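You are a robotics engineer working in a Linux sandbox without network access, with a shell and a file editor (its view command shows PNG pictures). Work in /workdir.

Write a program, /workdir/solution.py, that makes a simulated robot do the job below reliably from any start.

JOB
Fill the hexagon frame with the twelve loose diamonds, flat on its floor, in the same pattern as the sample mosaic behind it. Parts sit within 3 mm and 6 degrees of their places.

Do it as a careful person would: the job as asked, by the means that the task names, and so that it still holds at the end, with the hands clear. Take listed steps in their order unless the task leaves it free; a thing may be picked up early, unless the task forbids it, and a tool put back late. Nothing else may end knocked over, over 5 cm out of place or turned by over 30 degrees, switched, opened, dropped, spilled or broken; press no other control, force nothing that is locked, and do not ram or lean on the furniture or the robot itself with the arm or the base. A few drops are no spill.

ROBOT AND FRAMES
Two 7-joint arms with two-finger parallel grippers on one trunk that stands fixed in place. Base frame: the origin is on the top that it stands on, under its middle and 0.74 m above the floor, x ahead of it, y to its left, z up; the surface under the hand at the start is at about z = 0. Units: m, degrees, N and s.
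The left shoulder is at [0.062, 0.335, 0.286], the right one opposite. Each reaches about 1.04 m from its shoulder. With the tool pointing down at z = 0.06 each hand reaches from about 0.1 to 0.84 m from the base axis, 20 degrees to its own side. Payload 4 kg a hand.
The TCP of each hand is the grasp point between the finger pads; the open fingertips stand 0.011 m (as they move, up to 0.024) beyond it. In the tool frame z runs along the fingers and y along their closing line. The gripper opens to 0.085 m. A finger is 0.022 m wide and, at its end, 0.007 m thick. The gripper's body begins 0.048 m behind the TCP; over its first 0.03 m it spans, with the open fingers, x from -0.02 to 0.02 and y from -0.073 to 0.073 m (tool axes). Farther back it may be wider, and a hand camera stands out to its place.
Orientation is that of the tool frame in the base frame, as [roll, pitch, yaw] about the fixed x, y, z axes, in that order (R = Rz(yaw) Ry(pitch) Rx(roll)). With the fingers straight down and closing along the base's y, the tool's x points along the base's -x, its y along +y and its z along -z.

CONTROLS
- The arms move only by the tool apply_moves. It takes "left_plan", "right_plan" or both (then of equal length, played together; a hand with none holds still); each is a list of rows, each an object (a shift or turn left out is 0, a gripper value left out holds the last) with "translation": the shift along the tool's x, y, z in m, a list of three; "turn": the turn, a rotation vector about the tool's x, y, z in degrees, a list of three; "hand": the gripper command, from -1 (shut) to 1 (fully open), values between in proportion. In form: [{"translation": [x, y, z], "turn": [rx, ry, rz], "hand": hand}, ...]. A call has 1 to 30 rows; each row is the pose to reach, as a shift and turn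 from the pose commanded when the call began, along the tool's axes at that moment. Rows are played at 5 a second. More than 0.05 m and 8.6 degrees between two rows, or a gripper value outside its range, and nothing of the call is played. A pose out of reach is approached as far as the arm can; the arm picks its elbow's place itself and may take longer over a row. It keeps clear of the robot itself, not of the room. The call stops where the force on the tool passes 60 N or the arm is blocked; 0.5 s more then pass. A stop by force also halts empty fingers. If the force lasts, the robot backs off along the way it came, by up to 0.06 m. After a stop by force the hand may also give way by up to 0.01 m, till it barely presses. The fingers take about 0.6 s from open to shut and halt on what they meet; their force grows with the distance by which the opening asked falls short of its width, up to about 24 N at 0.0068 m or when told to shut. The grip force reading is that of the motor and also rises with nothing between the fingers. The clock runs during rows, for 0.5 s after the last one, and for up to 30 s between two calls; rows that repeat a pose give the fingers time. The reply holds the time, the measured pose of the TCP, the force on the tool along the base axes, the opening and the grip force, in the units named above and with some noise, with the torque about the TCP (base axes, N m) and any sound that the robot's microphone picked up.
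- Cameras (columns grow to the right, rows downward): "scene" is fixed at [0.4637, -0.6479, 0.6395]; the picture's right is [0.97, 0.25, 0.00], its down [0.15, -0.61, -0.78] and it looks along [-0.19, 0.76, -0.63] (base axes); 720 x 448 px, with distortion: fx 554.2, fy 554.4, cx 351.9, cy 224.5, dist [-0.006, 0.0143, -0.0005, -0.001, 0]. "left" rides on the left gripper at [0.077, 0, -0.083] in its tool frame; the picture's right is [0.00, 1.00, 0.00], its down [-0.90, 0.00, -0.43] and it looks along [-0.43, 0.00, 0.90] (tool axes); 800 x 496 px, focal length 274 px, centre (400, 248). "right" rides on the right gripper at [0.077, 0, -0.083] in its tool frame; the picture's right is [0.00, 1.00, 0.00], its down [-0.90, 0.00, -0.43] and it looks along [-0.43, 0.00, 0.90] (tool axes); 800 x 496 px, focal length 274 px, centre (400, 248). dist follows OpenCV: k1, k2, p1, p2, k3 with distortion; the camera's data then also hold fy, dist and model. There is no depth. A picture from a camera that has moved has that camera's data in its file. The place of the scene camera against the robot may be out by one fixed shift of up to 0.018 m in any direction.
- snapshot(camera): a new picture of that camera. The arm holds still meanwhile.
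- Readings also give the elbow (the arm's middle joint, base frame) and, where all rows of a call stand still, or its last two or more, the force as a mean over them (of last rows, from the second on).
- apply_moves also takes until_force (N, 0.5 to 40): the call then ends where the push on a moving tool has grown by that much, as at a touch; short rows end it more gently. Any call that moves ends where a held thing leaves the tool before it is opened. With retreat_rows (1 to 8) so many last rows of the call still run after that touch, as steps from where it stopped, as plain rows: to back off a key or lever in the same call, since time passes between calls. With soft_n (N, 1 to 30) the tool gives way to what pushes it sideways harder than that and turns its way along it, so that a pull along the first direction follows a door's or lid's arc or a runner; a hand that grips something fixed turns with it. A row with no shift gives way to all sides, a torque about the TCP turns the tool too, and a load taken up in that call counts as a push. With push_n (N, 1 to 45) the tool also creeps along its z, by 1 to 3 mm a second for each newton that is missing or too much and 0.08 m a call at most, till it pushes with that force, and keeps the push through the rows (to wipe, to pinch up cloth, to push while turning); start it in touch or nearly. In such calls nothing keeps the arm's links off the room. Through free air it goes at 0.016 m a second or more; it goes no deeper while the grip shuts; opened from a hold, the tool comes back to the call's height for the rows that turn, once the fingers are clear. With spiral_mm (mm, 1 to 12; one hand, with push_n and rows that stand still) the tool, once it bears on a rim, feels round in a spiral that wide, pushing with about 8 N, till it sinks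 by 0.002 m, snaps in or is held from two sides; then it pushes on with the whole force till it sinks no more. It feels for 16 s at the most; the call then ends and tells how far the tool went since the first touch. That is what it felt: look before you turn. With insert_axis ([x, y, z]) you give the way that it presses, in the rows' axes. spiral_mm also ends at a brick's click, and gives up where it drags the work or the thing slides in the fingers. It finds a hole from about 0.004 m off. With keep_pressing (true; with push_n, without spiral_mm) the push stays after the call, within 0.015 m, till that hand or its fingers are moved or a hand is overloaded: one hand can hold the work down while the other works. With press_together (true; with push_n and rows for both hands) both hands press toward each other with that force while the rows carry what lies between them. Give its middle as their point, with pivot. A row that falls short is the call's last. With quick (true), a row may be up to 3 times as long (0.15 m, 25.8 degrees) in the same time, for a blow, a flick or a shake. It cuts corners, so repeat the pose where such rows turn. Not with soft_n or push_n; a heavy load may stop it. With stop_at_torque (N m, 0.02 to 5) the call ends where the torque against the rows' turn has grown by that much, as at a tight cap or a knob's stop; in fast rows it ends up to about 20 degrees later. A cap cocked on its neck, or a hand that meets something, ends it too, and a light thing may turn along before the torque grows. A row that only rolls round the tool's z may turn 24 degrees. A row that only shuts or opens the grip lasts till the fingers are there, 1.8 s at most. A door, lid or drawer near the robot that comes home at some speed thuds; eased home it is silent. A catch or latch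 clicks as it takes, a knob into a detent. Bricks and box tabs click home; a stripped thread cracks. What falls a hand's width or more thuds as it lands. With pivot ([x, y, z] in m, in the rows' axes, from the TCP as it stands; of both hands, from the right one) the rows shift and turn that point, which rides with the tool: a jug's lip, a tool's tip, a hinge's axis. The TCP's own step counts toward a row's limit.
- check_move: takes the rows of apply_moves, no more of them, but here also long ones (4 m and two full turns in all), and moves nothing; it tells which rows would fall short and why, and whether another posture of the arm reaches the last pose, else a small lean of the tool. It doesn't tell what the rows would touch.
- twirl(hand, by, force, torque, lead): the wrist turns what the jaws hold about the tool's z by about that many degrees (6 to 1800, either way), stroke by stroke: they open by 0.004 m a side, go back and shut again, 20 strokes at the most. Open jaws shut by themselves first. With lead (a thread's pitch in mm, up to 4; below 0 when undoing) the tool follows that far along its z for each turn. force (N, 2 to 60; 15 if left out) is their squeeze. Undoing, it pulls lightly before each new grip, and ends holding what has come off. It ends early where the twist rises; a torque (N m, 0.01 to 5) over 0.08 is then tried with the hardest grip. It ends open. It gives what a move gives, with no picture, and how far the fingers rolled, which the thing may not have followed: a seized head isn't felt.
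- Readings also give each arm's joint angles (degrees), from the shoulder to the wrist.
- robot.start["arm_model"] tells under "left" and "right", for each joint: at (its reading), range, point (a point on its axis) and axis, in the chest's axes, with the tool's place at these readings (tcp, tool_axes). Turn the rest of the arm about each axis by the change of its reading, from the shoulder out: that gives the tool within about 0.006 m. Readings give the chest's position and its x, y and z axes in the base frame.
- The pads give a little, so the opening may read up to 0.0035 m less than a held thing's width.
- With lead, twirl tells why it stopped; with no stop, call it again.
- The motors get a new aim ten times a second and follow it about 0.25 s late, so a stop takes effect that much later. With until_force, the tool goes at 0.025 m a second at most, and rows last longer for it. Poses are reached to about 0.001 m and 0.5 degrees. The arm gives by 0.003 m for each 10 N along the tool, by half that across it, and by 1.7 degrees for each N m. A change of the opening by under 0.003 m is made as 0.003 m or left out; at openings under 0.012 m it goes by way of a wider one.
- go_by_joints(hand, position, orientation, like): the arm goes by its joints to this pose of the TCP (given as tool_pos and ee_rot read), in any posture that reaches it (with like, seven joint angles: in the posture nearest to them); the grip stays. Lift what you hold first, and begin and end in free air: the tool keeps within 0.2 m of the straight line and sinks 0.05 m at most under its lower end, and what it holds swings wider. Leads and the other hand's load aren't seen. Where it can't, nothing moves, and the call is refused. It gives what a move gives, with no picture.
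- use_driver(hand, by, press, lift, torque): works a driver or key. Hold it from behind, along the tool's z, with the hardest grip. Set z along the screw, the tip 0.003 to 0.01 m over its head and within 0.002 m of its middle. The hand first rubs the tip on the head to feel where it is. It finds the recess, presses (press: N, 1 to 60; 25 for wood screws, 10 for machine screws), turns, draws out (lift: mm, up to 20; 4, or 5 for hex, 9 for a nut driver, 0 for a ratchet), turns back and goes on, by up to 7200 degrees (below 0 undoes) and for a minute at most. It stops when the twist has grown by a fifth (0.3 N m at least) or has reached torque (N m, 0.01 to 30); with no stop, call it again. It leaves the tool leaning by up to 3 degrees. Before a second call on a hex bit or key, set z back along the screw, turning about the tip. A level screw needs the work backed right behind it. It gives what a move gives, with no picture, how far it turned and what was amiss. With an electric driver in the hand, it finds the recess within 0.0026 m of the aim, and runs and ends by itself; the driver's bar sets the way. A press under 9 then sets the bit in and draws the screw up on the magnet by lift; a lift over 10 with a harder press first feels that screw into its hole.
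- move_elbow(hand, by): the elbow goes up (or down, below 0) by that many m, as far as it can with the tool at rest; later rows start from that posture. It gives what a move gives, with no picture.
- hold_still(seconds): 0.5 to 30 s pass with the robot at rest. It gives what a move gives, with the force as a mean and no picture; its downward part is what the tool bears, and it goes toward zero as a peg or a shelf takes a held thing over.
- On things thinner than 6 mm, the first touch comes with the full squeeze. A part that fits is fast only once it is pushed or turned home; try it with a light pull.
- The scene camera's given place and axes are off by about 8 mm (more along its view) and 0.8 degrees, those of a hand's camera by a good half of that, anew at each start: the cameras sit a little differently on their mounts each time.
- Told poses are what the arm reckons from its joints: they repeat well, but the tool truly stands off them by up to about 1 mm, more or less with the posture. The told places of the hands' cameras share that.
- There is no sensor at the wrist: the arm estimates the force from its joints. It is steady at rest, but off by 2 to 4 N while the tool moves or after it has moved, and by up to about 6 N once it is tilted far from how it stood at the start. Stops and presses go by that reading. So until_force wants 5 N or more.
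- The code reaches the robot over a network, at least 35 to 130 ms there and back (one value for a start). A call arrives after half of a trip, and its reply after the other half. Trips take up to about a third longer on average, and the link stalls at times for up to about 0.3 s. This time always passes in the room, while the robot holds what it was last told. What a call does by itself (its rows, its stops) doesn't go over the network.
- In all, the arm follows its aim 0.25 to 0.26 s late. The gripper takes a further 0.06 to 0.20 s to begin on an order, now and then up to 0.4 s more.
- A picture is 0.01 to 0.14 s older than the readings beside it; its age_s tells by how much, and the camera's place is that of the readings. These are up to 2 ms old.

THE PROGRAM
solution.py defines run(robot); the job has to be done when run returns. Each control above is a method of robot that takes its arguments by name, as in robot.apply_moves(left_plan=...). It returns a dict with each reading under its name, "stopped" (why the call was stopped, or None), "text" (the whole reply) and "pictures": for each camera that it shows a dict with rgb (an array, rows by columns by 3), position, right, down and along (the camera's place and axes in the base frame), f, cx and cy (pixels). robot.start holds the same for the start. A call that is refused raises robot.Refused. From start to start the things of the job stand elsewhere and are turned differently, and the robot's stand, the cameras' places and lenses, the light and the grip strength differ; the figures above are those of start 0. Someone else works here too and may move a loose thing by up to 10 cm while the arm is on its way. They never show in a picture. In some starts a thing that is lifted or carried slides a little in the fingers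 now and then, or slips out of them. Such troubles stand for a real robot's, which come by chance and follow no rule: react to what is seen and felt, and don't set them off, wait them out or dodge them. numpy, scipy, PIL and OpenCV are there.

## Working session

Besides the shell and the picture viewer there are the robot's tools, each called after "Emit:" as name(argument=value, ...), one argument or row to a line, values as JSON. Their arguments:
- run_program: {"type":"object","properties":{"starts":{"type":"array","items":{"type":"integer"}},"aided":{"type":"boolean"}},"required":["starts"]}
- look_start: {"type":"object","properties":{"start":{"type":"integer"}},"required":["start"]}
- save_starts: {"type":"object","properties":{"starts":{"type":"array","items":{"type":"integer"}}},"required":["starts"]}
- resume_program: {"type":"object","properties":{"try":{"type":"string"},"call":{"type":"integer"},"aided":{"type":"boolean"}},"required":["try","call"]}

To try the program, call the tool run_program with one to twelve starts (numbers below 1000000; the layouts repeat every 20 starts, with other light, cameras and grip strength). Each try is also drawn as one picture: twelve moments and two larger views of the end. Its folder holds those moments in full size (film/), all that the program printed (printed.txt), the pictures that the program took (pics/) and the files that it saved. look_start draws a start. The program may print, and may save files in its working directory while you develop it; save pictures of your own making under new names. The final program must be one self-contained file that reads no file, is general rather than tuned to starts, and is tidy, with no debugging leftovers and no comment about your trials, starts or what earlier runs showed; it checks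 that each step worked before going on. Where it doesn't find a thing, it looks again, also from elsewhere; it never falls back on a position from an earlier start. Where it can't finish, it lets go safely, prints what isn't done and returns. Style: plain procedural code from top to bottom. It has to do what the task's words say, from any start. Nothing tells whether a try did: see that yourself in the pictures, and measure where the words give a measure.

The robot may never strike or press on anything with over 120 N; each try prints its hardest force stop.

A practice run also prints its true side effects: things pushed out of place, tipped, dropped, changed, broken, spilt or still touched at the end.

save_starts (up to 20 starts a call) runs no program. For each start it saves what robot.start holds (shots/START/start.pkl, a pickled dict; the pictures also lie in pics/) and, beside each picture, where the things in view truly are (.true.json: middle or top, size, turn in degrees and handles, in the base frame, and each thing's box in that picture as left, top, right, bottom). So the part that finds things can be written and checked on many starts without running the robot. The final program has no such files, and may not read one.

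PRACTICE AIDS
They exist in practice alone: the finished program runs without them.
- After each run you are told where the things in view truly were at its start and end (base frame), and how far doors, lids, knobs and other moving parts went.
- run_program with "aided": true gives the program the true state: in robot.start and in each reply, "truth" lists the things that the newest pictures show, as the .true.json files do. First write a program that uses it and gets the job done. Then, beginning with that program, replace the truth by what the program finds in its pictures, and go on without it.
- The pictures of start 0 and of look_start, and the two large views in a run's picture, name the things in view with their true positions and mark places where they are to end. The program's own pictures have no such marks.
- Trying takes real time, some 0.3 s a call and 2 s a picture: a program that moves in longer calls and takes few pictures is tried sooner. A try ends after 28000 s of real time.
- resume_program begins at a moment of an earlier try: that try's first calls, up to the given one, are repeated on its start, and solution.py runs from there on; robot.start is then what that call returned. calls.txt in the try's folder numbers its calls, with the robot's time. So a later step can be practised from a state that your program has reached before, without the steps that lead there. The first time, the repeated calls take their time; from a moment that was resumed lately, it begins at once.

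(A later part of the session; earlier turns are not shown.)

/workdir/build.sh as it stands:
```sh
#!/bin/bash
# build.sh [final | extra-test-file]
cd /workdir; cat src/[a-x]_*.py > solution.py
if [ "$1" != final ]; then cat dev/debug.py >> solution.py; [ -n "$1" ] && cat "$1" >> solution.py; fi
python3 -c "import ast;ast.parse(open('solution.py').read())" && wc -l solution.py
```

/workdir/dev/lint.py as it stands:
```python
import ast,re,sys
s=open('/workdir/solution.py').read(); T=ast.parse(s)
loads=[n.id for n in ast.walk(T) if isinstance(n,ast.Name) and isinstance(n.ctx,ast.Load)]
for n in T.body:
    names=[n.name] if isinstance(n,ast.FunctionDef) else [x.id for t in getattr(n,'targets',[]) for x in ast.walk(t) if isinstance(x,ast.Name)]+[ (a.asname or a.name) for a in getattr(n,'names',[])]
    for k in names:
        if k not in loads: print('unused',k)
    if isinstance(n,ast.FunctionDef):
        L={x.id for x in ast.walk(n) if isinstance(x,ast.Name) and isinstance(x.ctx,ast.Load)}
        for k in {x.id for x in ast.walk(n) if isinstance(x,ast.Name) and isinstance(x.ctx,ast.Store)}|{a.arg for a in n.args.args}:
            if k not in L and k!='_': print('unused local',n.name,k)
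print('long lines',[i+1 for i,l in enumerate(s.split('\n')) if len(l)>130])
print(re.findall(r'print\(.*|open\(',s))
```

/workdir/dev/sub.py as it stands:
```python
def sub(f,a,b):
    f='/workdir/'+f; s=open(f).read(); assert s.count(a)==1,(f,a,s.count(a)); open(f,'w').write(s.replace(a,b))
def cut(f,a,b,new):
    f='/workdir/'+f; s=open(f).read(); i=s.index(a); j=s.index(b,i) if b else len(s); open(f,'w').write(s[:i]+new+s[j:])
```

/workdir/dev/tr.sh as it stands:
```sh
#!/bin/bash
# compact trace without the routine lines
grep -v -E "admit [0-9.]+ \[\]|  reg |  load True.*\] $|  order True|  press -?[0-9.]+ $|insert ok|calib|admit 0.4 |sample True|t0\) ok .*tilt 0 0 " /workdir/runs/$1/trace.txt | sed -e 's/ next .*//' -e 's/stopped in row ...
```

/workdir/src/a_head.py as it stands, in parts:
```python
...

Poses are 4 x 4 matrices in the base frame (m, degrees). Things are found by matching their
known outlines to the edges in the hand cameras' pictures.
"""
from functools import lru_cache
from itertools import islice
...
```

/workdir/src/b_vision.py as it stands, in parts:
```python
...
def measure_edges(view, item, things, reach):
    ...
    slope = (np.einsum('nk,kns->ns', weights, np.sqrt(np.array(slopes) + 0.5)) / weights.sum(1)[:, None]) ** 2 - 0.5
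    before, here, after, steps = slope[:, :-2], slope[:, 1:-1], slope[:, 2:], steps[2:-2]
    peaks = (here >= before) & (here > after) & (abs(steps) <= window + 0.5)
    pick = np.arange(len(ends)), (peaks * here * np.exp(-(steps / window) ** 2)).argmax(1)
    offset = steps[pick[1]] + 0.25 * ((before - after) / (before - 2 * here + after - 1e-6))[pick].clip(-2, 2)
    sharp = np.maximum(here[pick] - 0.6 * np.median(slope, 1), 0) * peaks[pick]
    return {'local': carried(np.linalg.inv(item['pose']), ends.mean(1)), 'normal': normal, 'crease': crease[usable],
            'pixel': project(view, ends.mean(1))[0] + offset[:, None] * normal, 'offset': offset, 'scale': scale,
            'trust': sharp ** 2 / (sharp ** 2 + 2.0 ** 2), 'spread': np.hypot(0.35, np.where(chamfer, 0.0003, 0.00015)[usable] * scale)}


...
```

Emit:
run_program(
  starts=[100,101,102,103,104,105,106,107,108,109],
)

```text
start 100: the program ran to its end; ended at 473 s after 308 calls; force stops 0; side effects: none; picture: runs/016_start100/film.png
truly, at the start (base frame, m): beige diamond middle [0.117, 0.172, 0.008], turned -91.0 degrees; beige diamond middle [0.288, -0.21, 0.008], turned -61.0 degrees; beige diamond middle [0.352, 0.324, 0.008], turned -89.0 degrees; beige diamond middle [0.265, 0.336, 0.008], turned -70.0 degrees; gold diamond middle [0.263, -0.099, 0.013], turned 85.0 degrees; gold diamond middle [0.363, -0.089, 0.013], turned -114.0 degrees; gold diamond middle [0.351, 0.247, 0.013], turned -103.0 degrees; gold diamond middle [0.368, -0.222, 0.013], turned -110.0 degrees; black diamond middle [0.431, 0.268, 0.017], turned -109.0 degrees; black diamond middle [0.178, -0.228, 0.017], turned -86.0 degrees; black diamond middle [0.123, -0.056, 0.017], turned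 -120.0 degrees; black diamond middle [0.287, 0.185, 0.017], turned -103.0 degrees; teal t-shirt middle [0.328, 0.661, 0.032], its own corners (two of the hem, then the upper outer ends) [[0.303, 0.634, 0.002], [0.313, 0.693, 0.001], [0.298, 0.752, 0.001], [0.372, 0.617, 0.001]], the middle of its top edge [0.343, 0.685, 0.061], 19% lying open; sample mosaic middle [0.503, -0.001, 0.068], turned -102.0 degrees; hexagon frame middle [0.285, 0.048, 0.011], turned -90.0 degrees
truly, at the end (base frame, m): beige diamond middle [0.27, 0.074, 0.018], turned -60.0 degrees; beige diamond middle [0.3, 0.023, 0.018], turned -60.0 degrees; beige diamond middle [0.241, 0.022, 0.018], turned -61.0 degrees; beige diamond middle [0.329, 0.074, 0.018], turned -60.0 degrees; gold diamond middle [0.286, -0.003, 0.023], turned 0.0 degrees; gold diamond middle [0.316, 0.049, 0.023], turned 180.0 degrees; gold diamond middle [0.285, 0.1, 0.023], turned 180.0 degrees; gold diamond middle [0.255, 0.048, 0.023], turned 0.0 degrees; black diamond middle [0.3, 0.074, 0.027], turned -120.0 degrees; black diamond middle [0.241, 0.074, 0.027], turned -120.0 degrees; black diamond middle [0.27, 0.023, 0.027], turned -120.0 degrees; black diamond middle [0.33, 0.023, 0.027], turned -120.0 degrees; hexagon frame middle [0.285, 0.048, 0.011], turned -90.0 degrees; sample mosaic middle [0.503, -0.001, 0.068], turned -102.0 degrees; stamp holder middle [0.275, -0.572, 0.041], turned -90.0 degrees
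The mosaic is complete.
cpu 44 pics 71 {'FAILED': 0, 'SLID': 0, 'left the tool': 0, 'stock': 1, 'SEEK': 0, 'bring_in': 3, 'order False': 0, 'HIGH': 0}

start 101: the program ran to its end; ended at 522 s after 368 calls; force stops 0; side effects: none; picture: runs/016_start101/film.png
truly, at the start (base frame, m): beige diamond middle [0.248, 0.146, 0.008], turned 105.0 degrees; beige diamond middle [0.296, -0.271, 0.008], turned -50.0 degrees; beige diamond middle [0.34, 0.249, 0.008], turned -80.0 degrees; beige diamond middle [0.28, 0.279, 0.008], turned -91.0 degrees; gold diamond middle [0.247, -0.15, 0.013], turned -103.0 degrees; gold diamond middle [0.384, -0.136, 0.013], turned 4.0 degrees; gold diamond middle [0.395, 0.149, 0.013], turned -70.0 degrees; gold diamond middle [0.395, -0.209, 0.013], turned -17.0 degrees; black diamond middle [0.451, 0.236, 0.017], turned 146.0 degrees; black diamond middle [0.174, -0.247, 0.017], turned -76.0 degrees; black diamond middle [0.135, -0.089, 0.017], turned -105.0 degrees; black diamond middle [0.155, 0.091, 0.017], turned -92.0 degrees; sample mosaic middle [0.549, -0.024, 0.068], turned -95.0 degrees; hexagon frame middle [0.285, -0.002, 0.011], turned -90.0 degrees; teal t-shirt middle [0.328, 0.611, 0.032], its own corners (two of the hem, then the upper outer ends) [[0.303, 0.584, 0.002], [0.313, 0.643, 0.001], [0.298, 0.702, 0.001], [0.372, 0.567, 0.001]], the middle of its top edge [0.343, 0.635, 0.061], 19% lying open; letter e block middle [0.285, -0.412, 0.015], turned -96.0 degrees
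truly, at the end (base frame, m): beige diamond middle [0.3, -0.027, 0.018], turned 120.0 degrees; beige diamond middle [0.271, 0.024, 0.018], turned 120.0 degrees; beige diamond middle [0.241, -0.027, 0.018], turned -60.0 degrees; beige diamond middle [0.329, 0.024, 0.018], turned -60.0 degrees; gold diamond middle [0.285, 0.05, 0.023], turned 0.0 degrees; gold diamond middle [0.286, -0.053, 0.023], turned 0.0 degrees; gold diamond middle [0.256, -0.002, 0.023], turned 0.0 degrees; gold diamond middle [0.315, -0.002, 0.023], turned 0.0 degrees; black diamond middle [0.271, -0.028, 0.027], turned 60.0 degrees; black diamond middle [0.242, 0.025, 0.027], turned -121.0 degrees; black diamond middle [0.3, 0.024, 0.027], turned -120.0 degrees; black diamond middle [0.33, -0.027, 0.027], turned -120.0 degrees; hexagon frame middle [0.285, -0.002, 0.011], turned -90.0 degrees; sample mosaic middle [0.549, -0.024, 0.068], turned -95.0 degrees; stamp holder middle [0.275, -0.622, 0.041], turned -90.0 degrees; letter s block middle [0.225, -0.482, 0.015], turned 5.0 degrees
The mosaic is complete.
cpu 64 pics 90 {'FAILED': 2, 'SLID': 0, 'left the tool': 1, 'stock': 4, 'SEEK': 0, 'bring_in': 1, 'order False': 0, 'HIGH': 0}

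start 102: the program ran to its end; ended at 458 s after 299 calls; force stops 0; side effects: none; picture: runs/016_start102/film.png
truly, at the start (base frame, m): beige diamond middle [0.17, 0.123, 0.008], turned -82.0 degrees; beige diamond middle [0.366, -0.269, 0.008], turned -59.0 degrees; beige diamond middle [0.301, 0.276, 0.008], turned -52.0 degrees; beige diamond middle [0.089, 0.171, 0.008], turned -86.0 degrees; gold diamond middle [0.412, -0.063, 0.013], turned -124.0 degrees; gold diamond middle [0.394, -0.164, 0.013], turned -109.0 degrees; gold diamond middle [0.359, 0.186, 0.013], turned -76.0 degrees; gold diamond middle [0.229, -0.285, 0.013], turned -97.0 degrees; black diamond middle [0.435, 0.163, 0.017], turned -76.0 degrees; black diamond middle [0.117, -0.112, 0.017], turned -61.0 degrees; black diamond middle [0.218, -0.133, 0.017], turned -110.0 degrees; black diamond middle [0.291, 0.142, 0.017], turned -100.0 degrees; sample mosaic middle [0.553, -0.015, 0.068], turned -102.0 degrees; hexagon frame middle [0.285, -0.002, 0.011], turned -90.0 degrees; teal t-shirt middle [0.328, 0.612, 0.032], its own corners (two of the hem, then the upper outer ends) [[0.303, 0.584, 0.002], [0.313, 0.643, 0.001], [0.298, 0.702, 0.001], [0.372, 0.567, 0.001]], the middle of its top edge [0.343, 0.635, 0.061], 19% lying open
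truly, at the end (base frame, m): beige diamond middle [0.33, 0.024, 0.018], turned -60.0 degrees; beige diamond middle [0.3, -0.027, 0.018], turned -60.0 degrees; beige diamond middle [0.241, -0.027, 0.018], turned -60.0 degrees; beige diamond middle [0.27, 0.024, 0.018], turned -60.0 degrees; gold diamond middle [0.286, -0.053, 0.023], turned -179.0 degrees; gold diamond middle [0.256, -0.002, 0.023], turned 180.0 degrees; gold diamond middle [0.315, -0.001, 0.023], turned 0.0 degrees; gold diamond middle [0.285, 0.049, 0.023], turned 0.0 degrees; black diamond middle [0.33, -0.028, 0.027], turned -120.0 degrees; black diamond middle [0.241, 0.023, 0.027], turned -120.0 degrees; black diamond middle [0.301, 0.024, 0.027], turned -120.0 degrees; black diamond middle [0.27, -0.027, 0.027], turned -121.0 degrees; hexagon frame middle [0.285, -0.002, 0.011], turned -90.0 degrees; sample mosaic middle [0.553, -0.015, 0.068], turned -102.0 degrees; stamp holder middle [0.275, -0.622, 0.041], turned -90.0 degrees; letter s block middle [0.225, -0.482, 0.015], turned 5.0 degrees
The mosaic is complete.
cpu 42 pics 71 {'FAILED': 0, 'SLID': 2, 'left the tool': 0, 'stock': 1, 'SEEK': 0, 'bring_in': 1, 'order False': 0, 'HIGH': 0}

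start 103: the program ran to its end; ended at 589 s after 382 calls; force stops 0; side effects: none; picture: runs/016_start103/film.png
truly, at the start (base frame, m): beige diamond middle [0.163, 0.095, 0.008], turned -61.0 degrees; beige diamond middle [0.345, -0.179, 0.008], turned -77.0 degrees; beige diamond middle [0.288, 0.271, 0.008], turned -32.0 degrees; beige diamond middle [0.159, 0.231, 0.008], turned -83.0 degrees; gold diamond middle [0.24, -0.144, 0.013], turned -118.0 degrees; gold diamond middle [0.421, -0.119, 0.013], turned -6.0 degrees; gold diamond middle [0.389, 0.133, 0.013], turned -65.0 degrees; gold diamond middle [0.432, -0.198, 0.013], turned 159.0 degrees; black diamond middle [0.393, 0.248, 0.017], turned -91.0 degrees; black diamond middle [0.128, -0.194, 0.017], turned 28.0 degrees; black diamond middle [0.161, -0.103, 0.017], turned -71.0 degrees; black diamond middle [0.281, 0.146, 0.017], turned -102.0 degrees; sample mosaic middle [0.529, 0.064, 0.068], turned -72.0 degrees; hexagon frame middle [0.285, -0.002, 0.011], turned -90.0 degrees; teal t-shirt middle [0.328, 0.612, 0.032], its own corners (two of the hem, then the upper outer ends) [[0.303, 0.584, 0.002], [0.313, 0.643, 0.001], [0.298, 0.702, 0.001], [0.372, 0.567, 0.001]], the middle of its top edge [0.343, 0.635, 0.061], 19% lying open
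truly, at the end (base frame, m): beige diamond middle [0.329, 0.024, 0.018], turned -60.0 degrees; beige diamond middle [0.3, -0.027, 0.018], turned -60.0 degrees; beige diamond middle [0.24, -0.028, 0.018], turned -60.0 degrees; beige diamond middle [0.27, 0.024, 0.018], turned -60.0 degrees; gold diamond middle [0.285, 0.05, 0.023], turned -180.0 degrees; gold diamond middle [0.315, -0.002, 0.023], turned 0.0 degrees; gold diamond middle [0.285, -0.053, 0.023], turned 0.0 degrees; gold diamond middle [0.255, -0.001, 0.023], turned 180.0 degrees; black diamond middle [0.27, -0.027, 0.027], turned -120.0 degrees; black diamond middle [0.241, 0.024, 0.027], turned 60.0 degrees; black diamond middle [0.299, 0.024, 0.027], turned -120.0 degrees; black diamond middle [0.33, -0.027, 0.027], turned -120.0 degrees; hexagon frame middle [0.285, -0.001, 0.011], turned -90.0 degrees; sample mosaic middle [0.529, 0.064, 0.068], turned -72.0 degrees; stamp holder middle [0.275, -0.622, 0.041], turned -90.0 degrees; letter s block middle [0.225, -0.482, 0.015], turned 5.0 degrees
The mosaic is complete.
cpu 72 pics 97 {'FAILED': 3, 'SLID': 1, 'left the tool': 1, 'stock': 4, 'SEEK': 0, 'bring_in': 1, 'order False': 0, 'HIGH': 0}

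start 104: the program ran to its end; ended at 452 s after 313 calls; force stops 0; side effects: none; picture: runs/016_start104/film.png
truly, at the start (base frame, m): beige diamond middle [0.211, 0.116, 0.008], turned -91.0 degrees; beige diamond middle [0.419, -0.267, 0.008], turned -96.0 degrees; beige diamond middle [0.375, 0.236, 0.008], turned -41.0 degrees; beige diamond middle [0.215, 0.269, 0.008], turned 98.0 degrees; gold diamond middle [0.288, -0.141, 0.013], turned -86.0 degrees; gold diamond middle [0.343, -0.154, 0.013], turned -87.0 degrees; gold diamond middle [0.447, 0.137, 0.013], turned -86.0 degrees; gold diamond middle [0.438, -0.173, 0.013], turned -87.0 degrees; black diamond middle [0.477, 0.236, 0.017], turned -131.0 degrees; black diamond middle [0.192, -0.237, 0.017], turned 115.0 degrees; black diamond middle [0.179, -0.091, 0.017], turned -81.0 degrees; black diamond middle [0.335, 0.148, 0.017], turned -111.0 degrees; hexagon frame middle [0.335, -0.002, 0.011], turned -90.0 degrees; sample mosaic middle [0.584, -0.061, 0.068], turned -95.0 degrees
truly, at the end (base frame, m): beige diamond middle [0.29, -0.027, 0.018], turned -60.0 degrees; beige diamond middle [0.35, -0.027, 0.018], turned -60.0 degrees; beige diamond middle [0.38, 0.025, 0.018], turned -60.0 degrees; beige diamond middle [0.321, 0.024, 0.018], turned 120.0 degrees; gold diamond middle [0.305, -0.001, 0.023], turned 0.0 degrees; gold diamond middle [0.335, -0.053, 0.023], turned 0.0 degrees; gold diamond middle [0.335, 0.05, 0.023], turned 180.0 degrees; gold diamond middle [0.365, -0.002, 0.023], turned 180.0 degrees; black diamond middle [0.35, 0.024, 0.027], turned -120.0 degrees; black diamond middle [0.292, 0.024, 0.027], turned 60.0 degrees; black diamond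 middle [0.321, -0.027, 0.027], turned -119.0 degrees; black diamond middle [0.38, -0.027, 0.027], turned -120.0 degrees; hexagon frame middle [0.335, -0.002, 0.011], turned -90.0 degrees; sample mosaic middle [0.584, -0.061, 0.068], turned -95.0 degrees; stamp holder middle [0.325, -0.622, 0.041], turned -90.0 degrees
The mosaic is complete.
cpu 50 pics 76 {'FAILED': 1, 'SLID': 1, 'left the tool': 0, 'stock': 2, 'SEEK': 0, 'bring_in': 1, 'order False': 0, 'HIGH': 0}

start 105: the program ran to its end; ended at 521 s after 343 calls; force stops 0; side effects: none; picture: runs/016_start105/film.png
truly, at the start (base frame, m): beige diamond middle [0.135, 0.107, 0.008], turned -68.0 degrees; beige diamond middle [0.273, -0.282, 0.008], turned -69.0 degrees; beige diamond middle [0.301, 0.258, 0.008], turned -101.0 degrees; beige diamond middle [0.217, 0.283, 0.008], turned 114.0 degrees; gold diamond middle [0.278, -0.141, 0.013], turned -105.0 degrees; gold diamond middle [0.419, -0.118, 0.013], turned -115.0 degrees; gold diamond middle [0.354, 0.168, 0.013], turned -87.0 degrees; gold diamond middle [0.377, -0.268, 0.013], turned -75.0 degrees; black diamond middle [0.382, 0.275, 0.017], turned -122.0 degrees; black diamond middle [0.093, -0.114, 0.017], turned -120.0 degrees; black diamond middle [0.17, -0.15, 0.017], turned -117.0 degrees; black diamond middle [0.284, 0.151, 0.017], turned -104.0 degrees; sample mosaic middle [0.494, 0.029, 0.068], turned -77.0 degrees; teal t-shirt middle [0.328, 0.611, 0.032], its own corners (two of the hem, then the upper outer ends) [[0.303, 0.584, 0.002], [0.313, 0.643, 0.001], [0.298, 0.702, 0.001], [0.372, 0.567, 0.001]], the middle of its top edge [0.343, 0.635, 0.061], 19% lying open; hexagon frame middle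 [0.285, -0.002, 0.011], turned -90.0 degrees
truly, at the end (base frame, m): beige diamond middle [0.241, -0.028, 0.018], turned -60.0 degrees; beige diamond middle [0.271, 0.024, 0.018], turned -60.0 degrees; beige diamond middle [0.301, -0.028, 0.018], turned -60.0 degrees; beige diamond middle [0.33, 0.024, 0.018], turned 120.0 degrees; gold diamond middle [0.256, -0.002, 0.023], turned -180.0 degrees; gold diamond middle [0.286, -0.053, 0.023], turned -180.0 degrees; gold diamond middle [0.316, -0.002, 0.023], turned -180.0 degrees; gold diamond middle [0.286, 0.049, 0.023], turned 0.0 degrees; black diamond middle [0.33, -0.028, 0.027], turned -120.0 degrees; black diamond middle [0.241, 0.024, 0.027], turned -120.0 degrees; black diamond middle [0.301, 0.023, 0.027], turned -119.0 degrees; black diamond middle [0.271, -0.028, 0.027], turned -119.0 degrees; hexagon frame middle [0.285, -0.002, 0.011], turned -90.0 degrees; sample mosaic middle [0.494, 0.029, 0.068], turned -77.0 degrees; stamp holder middle [0.275, -0.622, 0.041], turned -90.0 degrees; letter s block middle [0.225, -0.482, 0.015], turned 5.0 degrees
The mosaic is complete.
cpu 60 pics 83 {'FAILED': 2, 'SLID': 2, 'left the tool': 1, 'stock': 3, 'SEEK': 0, 'bring_in': 1, 'order False': 0, 'HIGH': 0}

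start 106: the program ran to its end; ended at 453 s after 318 calls; force stops 0; side effects: none; picture: runs/016_start106/film.png
truly, at the start (base frame, m): beige diamond middle [0.079, 0.095, 0.008], turned -90.0 degrees; beige diamond middle [0.272, -0.179, 0.008], turned -85.0 degrees; beige diamond middle [0.31, 0.323, 0.008], turned -96.0 degrees; beige diamond middle [0.145, 0.25, 0.008], turned -59.0 degrees; gold diamond middle [0.274, -0.102, 0.013], turned -95.0 degrees; gold diamond middle [0.387, -0.105, 0.013], turned -93.0 degrees; gold diamond middle [0.395, 0.14, 0.013], turned -84.0 degrees; gold diamond middle [0.4, -0.203, 0.013], turned -115.0 degrees; black diamond middle [0.439, 0.26, 0.017], turned -114.0 degrees; black diamond middle [0.075, -0.11, 0.017], turned 9.0 degrees; black diamond middle [0.192, -0.091, 0.017], turned -62.0 degrees; black diamond middle [0.276, 0.188, 0.017], turned -108.0 degrees; sample mosaic middle [0.538, -0.008, 0.068], turned -98.0 degrees; hexagon frame middle [0.285, 0.048, 0.011], turned -90.0 degrees; teal t-shirt middle [0.328, 0.661, 0.032], its own corners (two of the hem, then the upper outer ends) [[0.303, 0.634, 0.002], [0.313, 0.693, 0.001], [0.298, 0.752, 0.001], [0.372, 0.617, 0.001]], the middle of its top edge [0.343, 0.685, 0.061], 19% lying open
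truly, at the end (base frame, m): beige diamond middle [0.33, 0.074, 0.018], turned -60.0 degrees; beige diamond middle [0.301, 0.023, 0.018], turned -60.0 degrees; beige diamond middle [0.241, 0.023, 0.018], turned -60.0 degrees; beige diamond middle [0.27, 0.074, 0.018], turned -60.0 degrees; gold diamond middle [0.256, 0.048, 0.023], turned 0.0 degrees; gold diamond middle [0.316, 0.049, 0.023], turned -179.0 degrees; gold diamond middle [0.285, -0.003, 0.023], turned 0.0 degrees; gold diamond middle [0.286, 0.1, 0.023], turned 180.0 degrees; black diamond middle [0.301, 0.074, 0.027], turned -120.0 degrees; black diamond middle [0.241, 0.074, 0.027], turned 60.0 degrees; black diamond middle [0.271, 0.023, 0.027], turned -120.0 degrees; black diamond middle [0.329, 0.023, 0.027], turned -120.0 degrees; hexagon frame middle [0.285, 0.048, 0.011], turned -90.0 degrees; sample mosaic middle [0.538, -0.008, 0.068], turned -98.0 degrees; stamp holder middle [0.275, -0.572, 0.041], turned -90.0 degrees
The mosaic is complete.
cpu 44 pics 75 {'FAILED': 0, 'SLID': 0, 'left the tool': 0, 'stock': 2, 'SEEK': 0, 'bring_in': 1, 'order False': 1, 'HIGH': 0}

start 107: the program ran to its end; ended at 458 s after 300 calls; force stops 0; side effects: none; picture: runs/016_start107/film.png
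truly, at the start (base frame, m): beige diamond middle [0.087, 0.078, 0.008], turned -67.0 degrees; beige diamond middle [0.196, -0.224, 0.008], turned 67.0 degrees; beige diamond middle [0.289, 0.247, 0.008], turned -77.0 degrees; beige diamond middle [0.2, 0.168, 0.008], turned -114.0 degrees; gold diamond middle [0.212, -0.143, 0.013], turned -85.0 degrees; gold diamond middle [0.455, -0.121, 0.013], turned -15.0 degrees; gold diamond middle [0.406, 0.165, 0.013], turned -67.0 degrees; gold diamond middle [0.451, -0.226, 0.013], turned -81.0 degrees; black diamond middle [0.479, 0.154, 0.017], turned -69.0 degrees; black diamond middle [0.114, -0.211, 0.017], turned 127.0 degrees; black diamond middle [0.121, -0.06, 0.017], turned -77.0 degrees; black diamond middle [0.289, 0.131, 0.017], turned -118.0 degrees; sample mosaic middle [0.49, 0.014, 0.068], turned -84.0 degrees; hexagon frame middle [0.285, -0.002, 0.011], turned -90.0 degrees
truly, at the end (base frame, m): beige diamond middle [0.33, 0.023, 0.018], turned -61.0 degrees; beige diamond middle [0.27, 0.024, 0.018], turned 119.0 degrees; beige diamond middle [0.3, -0.028, 0.018], turned -60.0 degrees; beige diamond middle [0.24, -0.027, 0.018], turned -60.0 degrees; gold diamond middle [0.255, -0.002, 0.023], turned -1.0 degrees; gold diamond middle [0.285, -0.054, 0.023], turned -1.0 degrees; gold diamond middle [0.316, -0.003, 0.023], turned 179.0 degrees; gold diamond middle [0.286, 0.049, 0.023], turned -1.0 degrees; black diamond middle [0.33, -0.028, 0.027], turned -121.0 degrees; black diamond middle [0.241, 0.024, 0.027], turned -121.0 degrees; black diamond middle [0.301, 0.023, 0.027], turned -120.0 degrees; black diamond middle [0.27, -0.028, 0.027], turned -121.0 degrees; hexagon frame middle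 [0.285, -0.002, 0.011], turned -90.0 degrees; sample mosaic middle [0.49, 0.014, 0.068], turned -84.0 degrees; stamp holder middle [0.275, -0.622, 0.041], turned -90.0 degrees; letter s block middle [0.225, -0.482, 0.015], turned 5.0 degrees
The mosaic is complete.
cpu 44 pics 71 {'FAILED': 0, 'SLID': 0, 'left the tool': 0, 'stock': 1, 'SEEK': 0, 'bring_in': 1, 'order False': 0, 'HIGH': 0}

start 108: the program ran to its end; ended at 436 s after 299 calls; force stops 0; side effects: none; picture: runs/016_start108/film.png
truly, at the start (base frame, m): beige diamond middle [0.215, 0.197, 0.008], turned -75.0 degrees; beige diamond middle [0.339, -0.136, 0.008], turned 57.0 degrees; beige diamond middle [0.362, 0.287, 0.008], turned -92.0 degrees; beige diamond middle [0.258, 0.278, 0.008], turned 8.0 degrees; gold diamond middle [0.254, -0.106, 0.013], turned -108.0 degrees; gold diamond middle [0.444, -0.105, 0.013], turned -90.0 degrees; gold diamond middle [0.428, 0.182, 0.013], turned -47.0 degrees; gold diamond middle [0.421, -0.225, 0.013], turned -84.0 degrees; black diamond middle [0.434, 0.296, 0.017], turned 141.0 degrees; black diamond middle [0.236, -0.225, 0.017], turned -114.0 degrees; black diamond middle [0.16, -0.014, 0.017], turned -88.0 degrees; black diamond middle [0.326, 0.184, 0.017], turned -108.0 degrees; teal t-shirt middle [0.378, 0.662, 0.032], its own corners (two of the hem, then the upper outer ends) [[0.352, 0.634, 0.002], [0.363, 0.693, 0.001], [0.348, 0.752, 0.001], [0.422, 0.617, 0.001]], the middle of its top edge [0.393, 0.685, 0.061], 19% lying open; hexagon frame middle [0.335, 0.048, 0.011], turned -90.0 degrees; sample mosaic middle [0.605, 0.001, 0.068], turned -119.0 degrees
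truly, at the end (base frame, m): beige diamond middle [0.38, 0.074, 0.018], turned -60.0 degrees; beige diamond middle [0.35, 0.023, 0.018], turned 120.0 degrees; beige diamond middle [0.291, 0.023, 0.018], turned -60.0 degrees; beige diamond middle [0.321, 0.075, 0.018], turned -60.0 degrees; gold diamond middle [0.336, -0.003, 0.023], turned 180.0 degrees; gold diamond middle [0.365, 0.048, 0.023], turned 0.0 degrees; gold diamond middle [0.335, 0.1, 0.023], turned 0.0 degrees; gold diamond middle [0.306, 0.048, 0.023], turned 0.0 degrees; black diamond middle [0.35, 0.074, 0.027], turned 60.0 degrees; black diamond middle [0.291, 0.074, 0.027], turned -120.0 degrees; black diamond middle [0.321, 0.024, 0.027], turned -120.0 degrees; black diamond middle [0.38, 0.024, 0.027], turned -120.0 degrees; hexagon frame middle [0.335, 0.048, 0.011], turned -90.0 degrees; sample mosaic middle [0.605, 0.001, 0.068], turned -119.0 degrees; stamp holder middle [0.325, -0.572, 0.041], turned -90.0 degrees
The mosaic is complete.
cpu 44 pics 71 {'FAILED': 0, 'SLID': 0, 'left the tool': 0, 'stock': 1, 'SEEK': 0, 'bring_in': 1, 'order False': 0, 'HIGH': 0}

start 109: the program ran to its end; ended at 423 s after 299 calls; force stops 0; side effects: none; picture: runs/016_start109/film.png
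truly, at the start (base frame, m): beige diamond middle [0.153, 0.051, 0.008], turned -39.0 degrees; beige diamond middle [0.375, -0.164, 0.008], turned -116.0 degrees; beige diamond middle [0.198, 0.224, 0.008], turned -68.0 degrees; beige diamond middle [0.182, 0.142, 0.008], turned -102.0 degrees; gold diamond middle [0.289, -0.156, 0.013], turned -71.0 degrees; gold diamond middle [0.477, -0.08, 0.013], turned -104.0 degrees; gold diamond middle [0.421, 0.154, 0.013], turned -119.0 degrees; gold diamond middle [0.471, -0.208, 0.013], turned -73.0 degrees; black diamond middle [0.467, 0.249, 0.017], turned 90.0 degrees; black diamond middle [0.186, -0.169, 0.017], turned -88.0 degrees; black diamond middle [0.219, -0.076, 0.017], turned -96.0 degrees; black diamond middle [0.33, 0.151, 0.017], turned -111.0 degrees; hexagon frame middle [0.335, -0.002, 0.011], turned -90.0 degrees; sample mosaic middle [0.571, 0.103, 0.068], turned -104.0 degrees; letter e block middle [0.335, -0.412, 0.015], turned -96.0 degrees; end stop middle [0.41, -0.447, 0.021], turned -90.0 degrees
truly, at the end (base frame, m): beige diamond middle [0.291, -0.027, 0.018], turned -60.0 degrees; beige diamond middle [0.351, -0.027, 0.018], turned -60.0 degrees; beige diamond middle [0.321, 0.024, 0.018], turned -60.0 degrees; beige diamond middle [0.38, 0.024, 0.018], turned -60.0 degrees; gold diamond middle [0.306, -0.002, 0.023], turned 0.0 degrees; gold diamond middle [0.365, -0.002, 0.023], turned 1.0 degrees; gold diamond middle [0.336, -0.053, 0.023], turned 180.0 degrees; gold diamond middle [0.336, 0.049, 0.023], turned 0.0 degrees; black diamond middle [0.35, 0.024, 0.027], turned 60.0 degrees; black diamond middle [0.291, 0.024, 0.027], turned -120.0 degrees; black diamond middle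 [0.32, -0.027, 0.027], turned -120.0 degrees; black diamond middle [0.38, -0.027, 0.027], turned -120.0 degrees; hexagon frame middle [0.335, -0.002, 0.011], turned -90.0 degrees; sample mosaic middle [0.571, 0.103, 0.068], turned -104.0 degrees; stamp holder middle [0.325, -0.622, 0.041], turned -90.0 degrees
The mosaic is complete.
cpu 41 pics 71 {'FAILED': 0, 'SLID': 0, 'left the tool': 0, 'stock': 1, 'SEEK': 0, 'bring_in': 1, 'order False': 0, 'HIGH': 0}
```

```bash
cd /workdir; for r in 101 102 103 104 105 106; do echo == $r; dev/tr.sh 016_start$r 175 | grep -v -E "elbow|bring_in|open 0|425.73"; done
```

```text
== 101
[156s #27] pick right beige(296.7,-270.5,8.0 y130 t0) FAILED ['be0.91/0.7', 'be0.03/0.6'] gap 0.0467 0.0469 tilt 0 0 resid 0 roll 95 150
[168s #31]   admit 0.6 ['beige(293.6,-356.7,8.0 y131 t0)0.89']
[168s #31] stock [ 296.7  -270.47    8.  ] missing [] open 9 cpu 6
[195s #34] set_down 0.0288 [ 290.3 -224.4   28.7] [ 0.25 25.85  0.03 55.75 -0.04  0.14] [ 22.  30.  -3. 142.   9.   8. 116.]
[210s #38]   admit 0.6 ['beige(285.1,-221.6,8.0 y-0 t0)0.87']
[210s #38] stock [ 285.26 -221.22    7.99] missing [] open 9 cpu 5
[298s #52]   short right [254.93  -0.81  89.2 ] at [357.  114.4  89.6]  6 (right hand): the held thing left the tool; the comma [0.3, 0.9, -0.4] 0.0 [ 47  44 -15  85  14  53  
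[298s #52] insert FAILED [101.49 114.77  42.4 ] [0.3, 0.9, -0.4]
[314s #56]   admit 0.6 ['gold(381.2,139.8,12.5 y115 t0)0.74']
[314s #56] stock [357.2  113.51  64.9 ] missing [] open 6 cpu 6
== 102
[124s #20]   load True [0.5 0.2 4.1] [ 0.02 -0.46 -0.01] SLID
[367s #58]   load True [-1.08  0.21  3.95] [ 0.05  3.22 -0.14] SLID
== 103
[100s #16]   short right [300.79 -28.62  38.33] at [301.2 -28.8  38.7]  7 (right hand): the force on the tool changed by as muc [1.2, -1.5, 3.4] 0.0288 [ 47  36  -6 118   7  2
[118s #19] pick right beige(163.2,94.8,8.0 y118 t0) FAILED ['be0.79/0.1', 'be0.03/0.7'] gap 0.0472 0.0469 tilt 0 0 resid 0 roll 108 90
[132s #23]   admit 0.6 ['beige(170.6,159.4,8.0 y119 t0)0.68']
[132s #23] stock [163.22  94.79   8.  ] missing [] open 11 cpu 7
[154s #26]   load True [ 1.7  -0.31 -2.76] [-0.01  0.96  0.32] SLID
[154s #26] insert FAILED [ 1.76 -0.14 44.85] [2.4, -1.6, -1.1]
[161s #27]   short right [ 343.57 -140.38   25.88] at [ 343.  -140.4   31.2]  7 (right hand): the force on the tool changed by as muc [0.9, -1.4, 0.7] 0.0288 [ 44  34  16 127 
[161s #27] set_down 0.0288 [ 343.  -140.4   31.2] [  0.34  34.7    0.03 274.5    0.5    0.52] [ 44.  34.  16. 127. -25.  22. -68.]
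[177s #31]   admit 0.6 ['beige(343.4,-139.9,8.0 y91 t0)0.75']
[177s #31] stock [ 344.45 -142.25   13.63] missing [] open 11 cpu 7
[193s #33]   short right [240.84 -28.09  80.8 ] at [ 316.2 -100.1   81. ]  6 (right hand): the held thing left the tool; the comma [1.4, -2.0, -0.1] 0.0 [ 28  28 -19 123  17  
[193s #33] insert FAILED [ 75.43 -72.02  42.2 ] [1.4, -2.0, -0.1]
[210s #37]   admit 0.6 ['beige(376.6,-110.7,8.0 y121 t0)0.75']
[210s #37] stock [315.97 -99.93  60.2 ] missing [] open 11 cpu 7
== 104
[280s #46] pick right black(334.6,149.0,17.0 y69 t0) FAILED ['bl0.03/0.0'] gap 0.0472 0.0469 tilt 0 0 resid 0 roll 201 194
[293s #50]   admit 0.6 ['black(398.2,145.8,17.0 y67 t0)0.90']
[293s #50] stock [334.56 149.04  17.  ] missing [] open 4 cpu 6
[335s #57]   load True [-0.89  0.17  6.45] [0.04 4.36 0.04] SLID
== 105
[95s #15] pick right beige(300.7,257.9,8.0 y80 t0) FAILED ['be0.61/0.6', 'be0.01/0.5'] gap 0.0473 0.0469 tilt 0 0 resid 0 roll 138 82
[109s #19]   admit 0.6 ['beige(250.2,204.3,8.0 y79 t0)0.69']
[109s #19] stock [300.74 257.92   8.  ] missing [] open 12 cpu 7
[373s #60]   load True [-1.56  0.36  3.02] [ 0.08 -0.29 -0.07] SLID
[423s #67]   short left [299.77  24.26  98.8 ] at [ 186.96 -134.14   99.5 ]  5 (left hand): the held thing left the tool; the comman [0.1, 0.8, 2.1] 0.0 [ 60  39 -24  95  19  
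[423s #67] insert FAILED [-112.9 -158.4   42.7] [0.1, 0.8, 2.1]
[440s #71]   admit 0.6 ['black(168.4,-144.4,17.0 y61 t0)0.87']
[440s #71] stock [ 186.87 -134.45   69.7 ] missing [] open 2 cpu 6
[460s #74]   load True [-0.36  0.49  3.08] [-0.01 -0.51  0.06] SLID
== 106
[154s #25]   unreachable right [[0.59, 81.84, 0.03, 110.97], [0.46, 62.99, 0.08, 93.0]]
[284s #45]   order False be0.84/0.2 be0.45/0.4 be0.59/0.6 be0.54/0.7 go0.79/0.5 go0.84/0.3 go0.76/0.6 go0.65/0.7
[298s #49] stock [285.6   99.32  24.94] missing [] open 4 cpu 2
```

```bash
cd /workdir; ./build.sh final; sed -n 376p solution.py; cat > /tmp/e.py <<'E'
exec(open('/workdir/dev/sub.py').read())
sub('src/b_vision.py',"""            'trust': sharp ** 2 / (sharp ** 2 + 2.0 ** 2), 'spread': np.hypot(0.35, np.where(chamfer, 0.0003, 0.00015)[usable] * scale)}""",
"""            'trust': sharp ** 2 / (sharp ** 2 + 2.0 ** 2),
            'spread': np.hypot(0.35, np.where(chamfer, 0.0003, 0.00015)[usable] * scale)}""")
cut('src/a_head.py','Poses are 4 x 4','from functools','''The robot finds the frame, reads the pattern off the sample and sets the diamonds in one by one,
the lowest first. Each is pressed home and looked at; one that was moved, slid or fell is found
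again and redone. Things are found by matching their known outlines to the edges in the hand
cameras' pictures. Poses are 4 x 4 matrices in the base frame (m, degrees).
"""
''')
E
python3 /tmp/e.py; ./build.sh final; python3 dev/lint.py; grep -n "#" solution.py | grep -v -- "-----" | cut -c1-130; cp solution.py dev/final_v1.py
```

```text
1451 solution.py
            'trust': sharp ** 2 / (sharp ** 2 + 2.0 ** 2), 'spread': np.hypot(0.35, np.where(chamfer, 0.0003, 0.00015)[usable] * scale)}
1454 solution.py
long lines []
["print(f'The robot refused {control}: {refusal}')", "print('The mosaic is complete.' if trouble is None else f'Not done: {trouble}.')"]
19:WIDTH = 0.0289          # a diamond across its flats
20:BEVEL = 0.0013          # the chamfer round its top and its bottom
21:PITCH = 0.0297          # a diamond with its share of the play
22:FLOOR = 0.010           # the frame's floor over the table
23:RIM = 0.016             # the frame's upper edges over the table
24:INNER, OUTER = 0.060, 0.072     # the frame's walls from its middle
25:SLOPE, RAISED = 35, 0.0677      # how the sample's frame leans and how high it rests on its stand
26:BINS = 12               # edge directions told apart in a picture
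28:# What is known at the moment: the robot's last reply, its aims, the things found.
442:VIEW_ERROR = leeway((0.0004, 0.0004, 0.0003), 0.08)     # of a told tool pose, among views of one arm
443:MOUNT_ERROR = leeway(0.006, 0.6)                        # of a told camera mount
632:WRIST = 0.31            # how far the wrist is behind the TCP
633:DEPTH = 0.37            # how far beyond the frame's middle the hand may go: behind the sample is a wall
635:TOUCH = 7               # N that end a move at a touch
844:SURE = 0.45             # the confidence at which a diamond counts as seen
1061:BITES = (0.011, 0.0065)     # how far the fingertips reach down a diamond, at best and at least
1062:CARRY = 0.052               # the height of its underside on the way
1063:LET_GO = 0.006              # how much the fingers open to let go
1064:RULED_OUT = 9               # the bad record at which a grasp is given up; one miss counts 3
```

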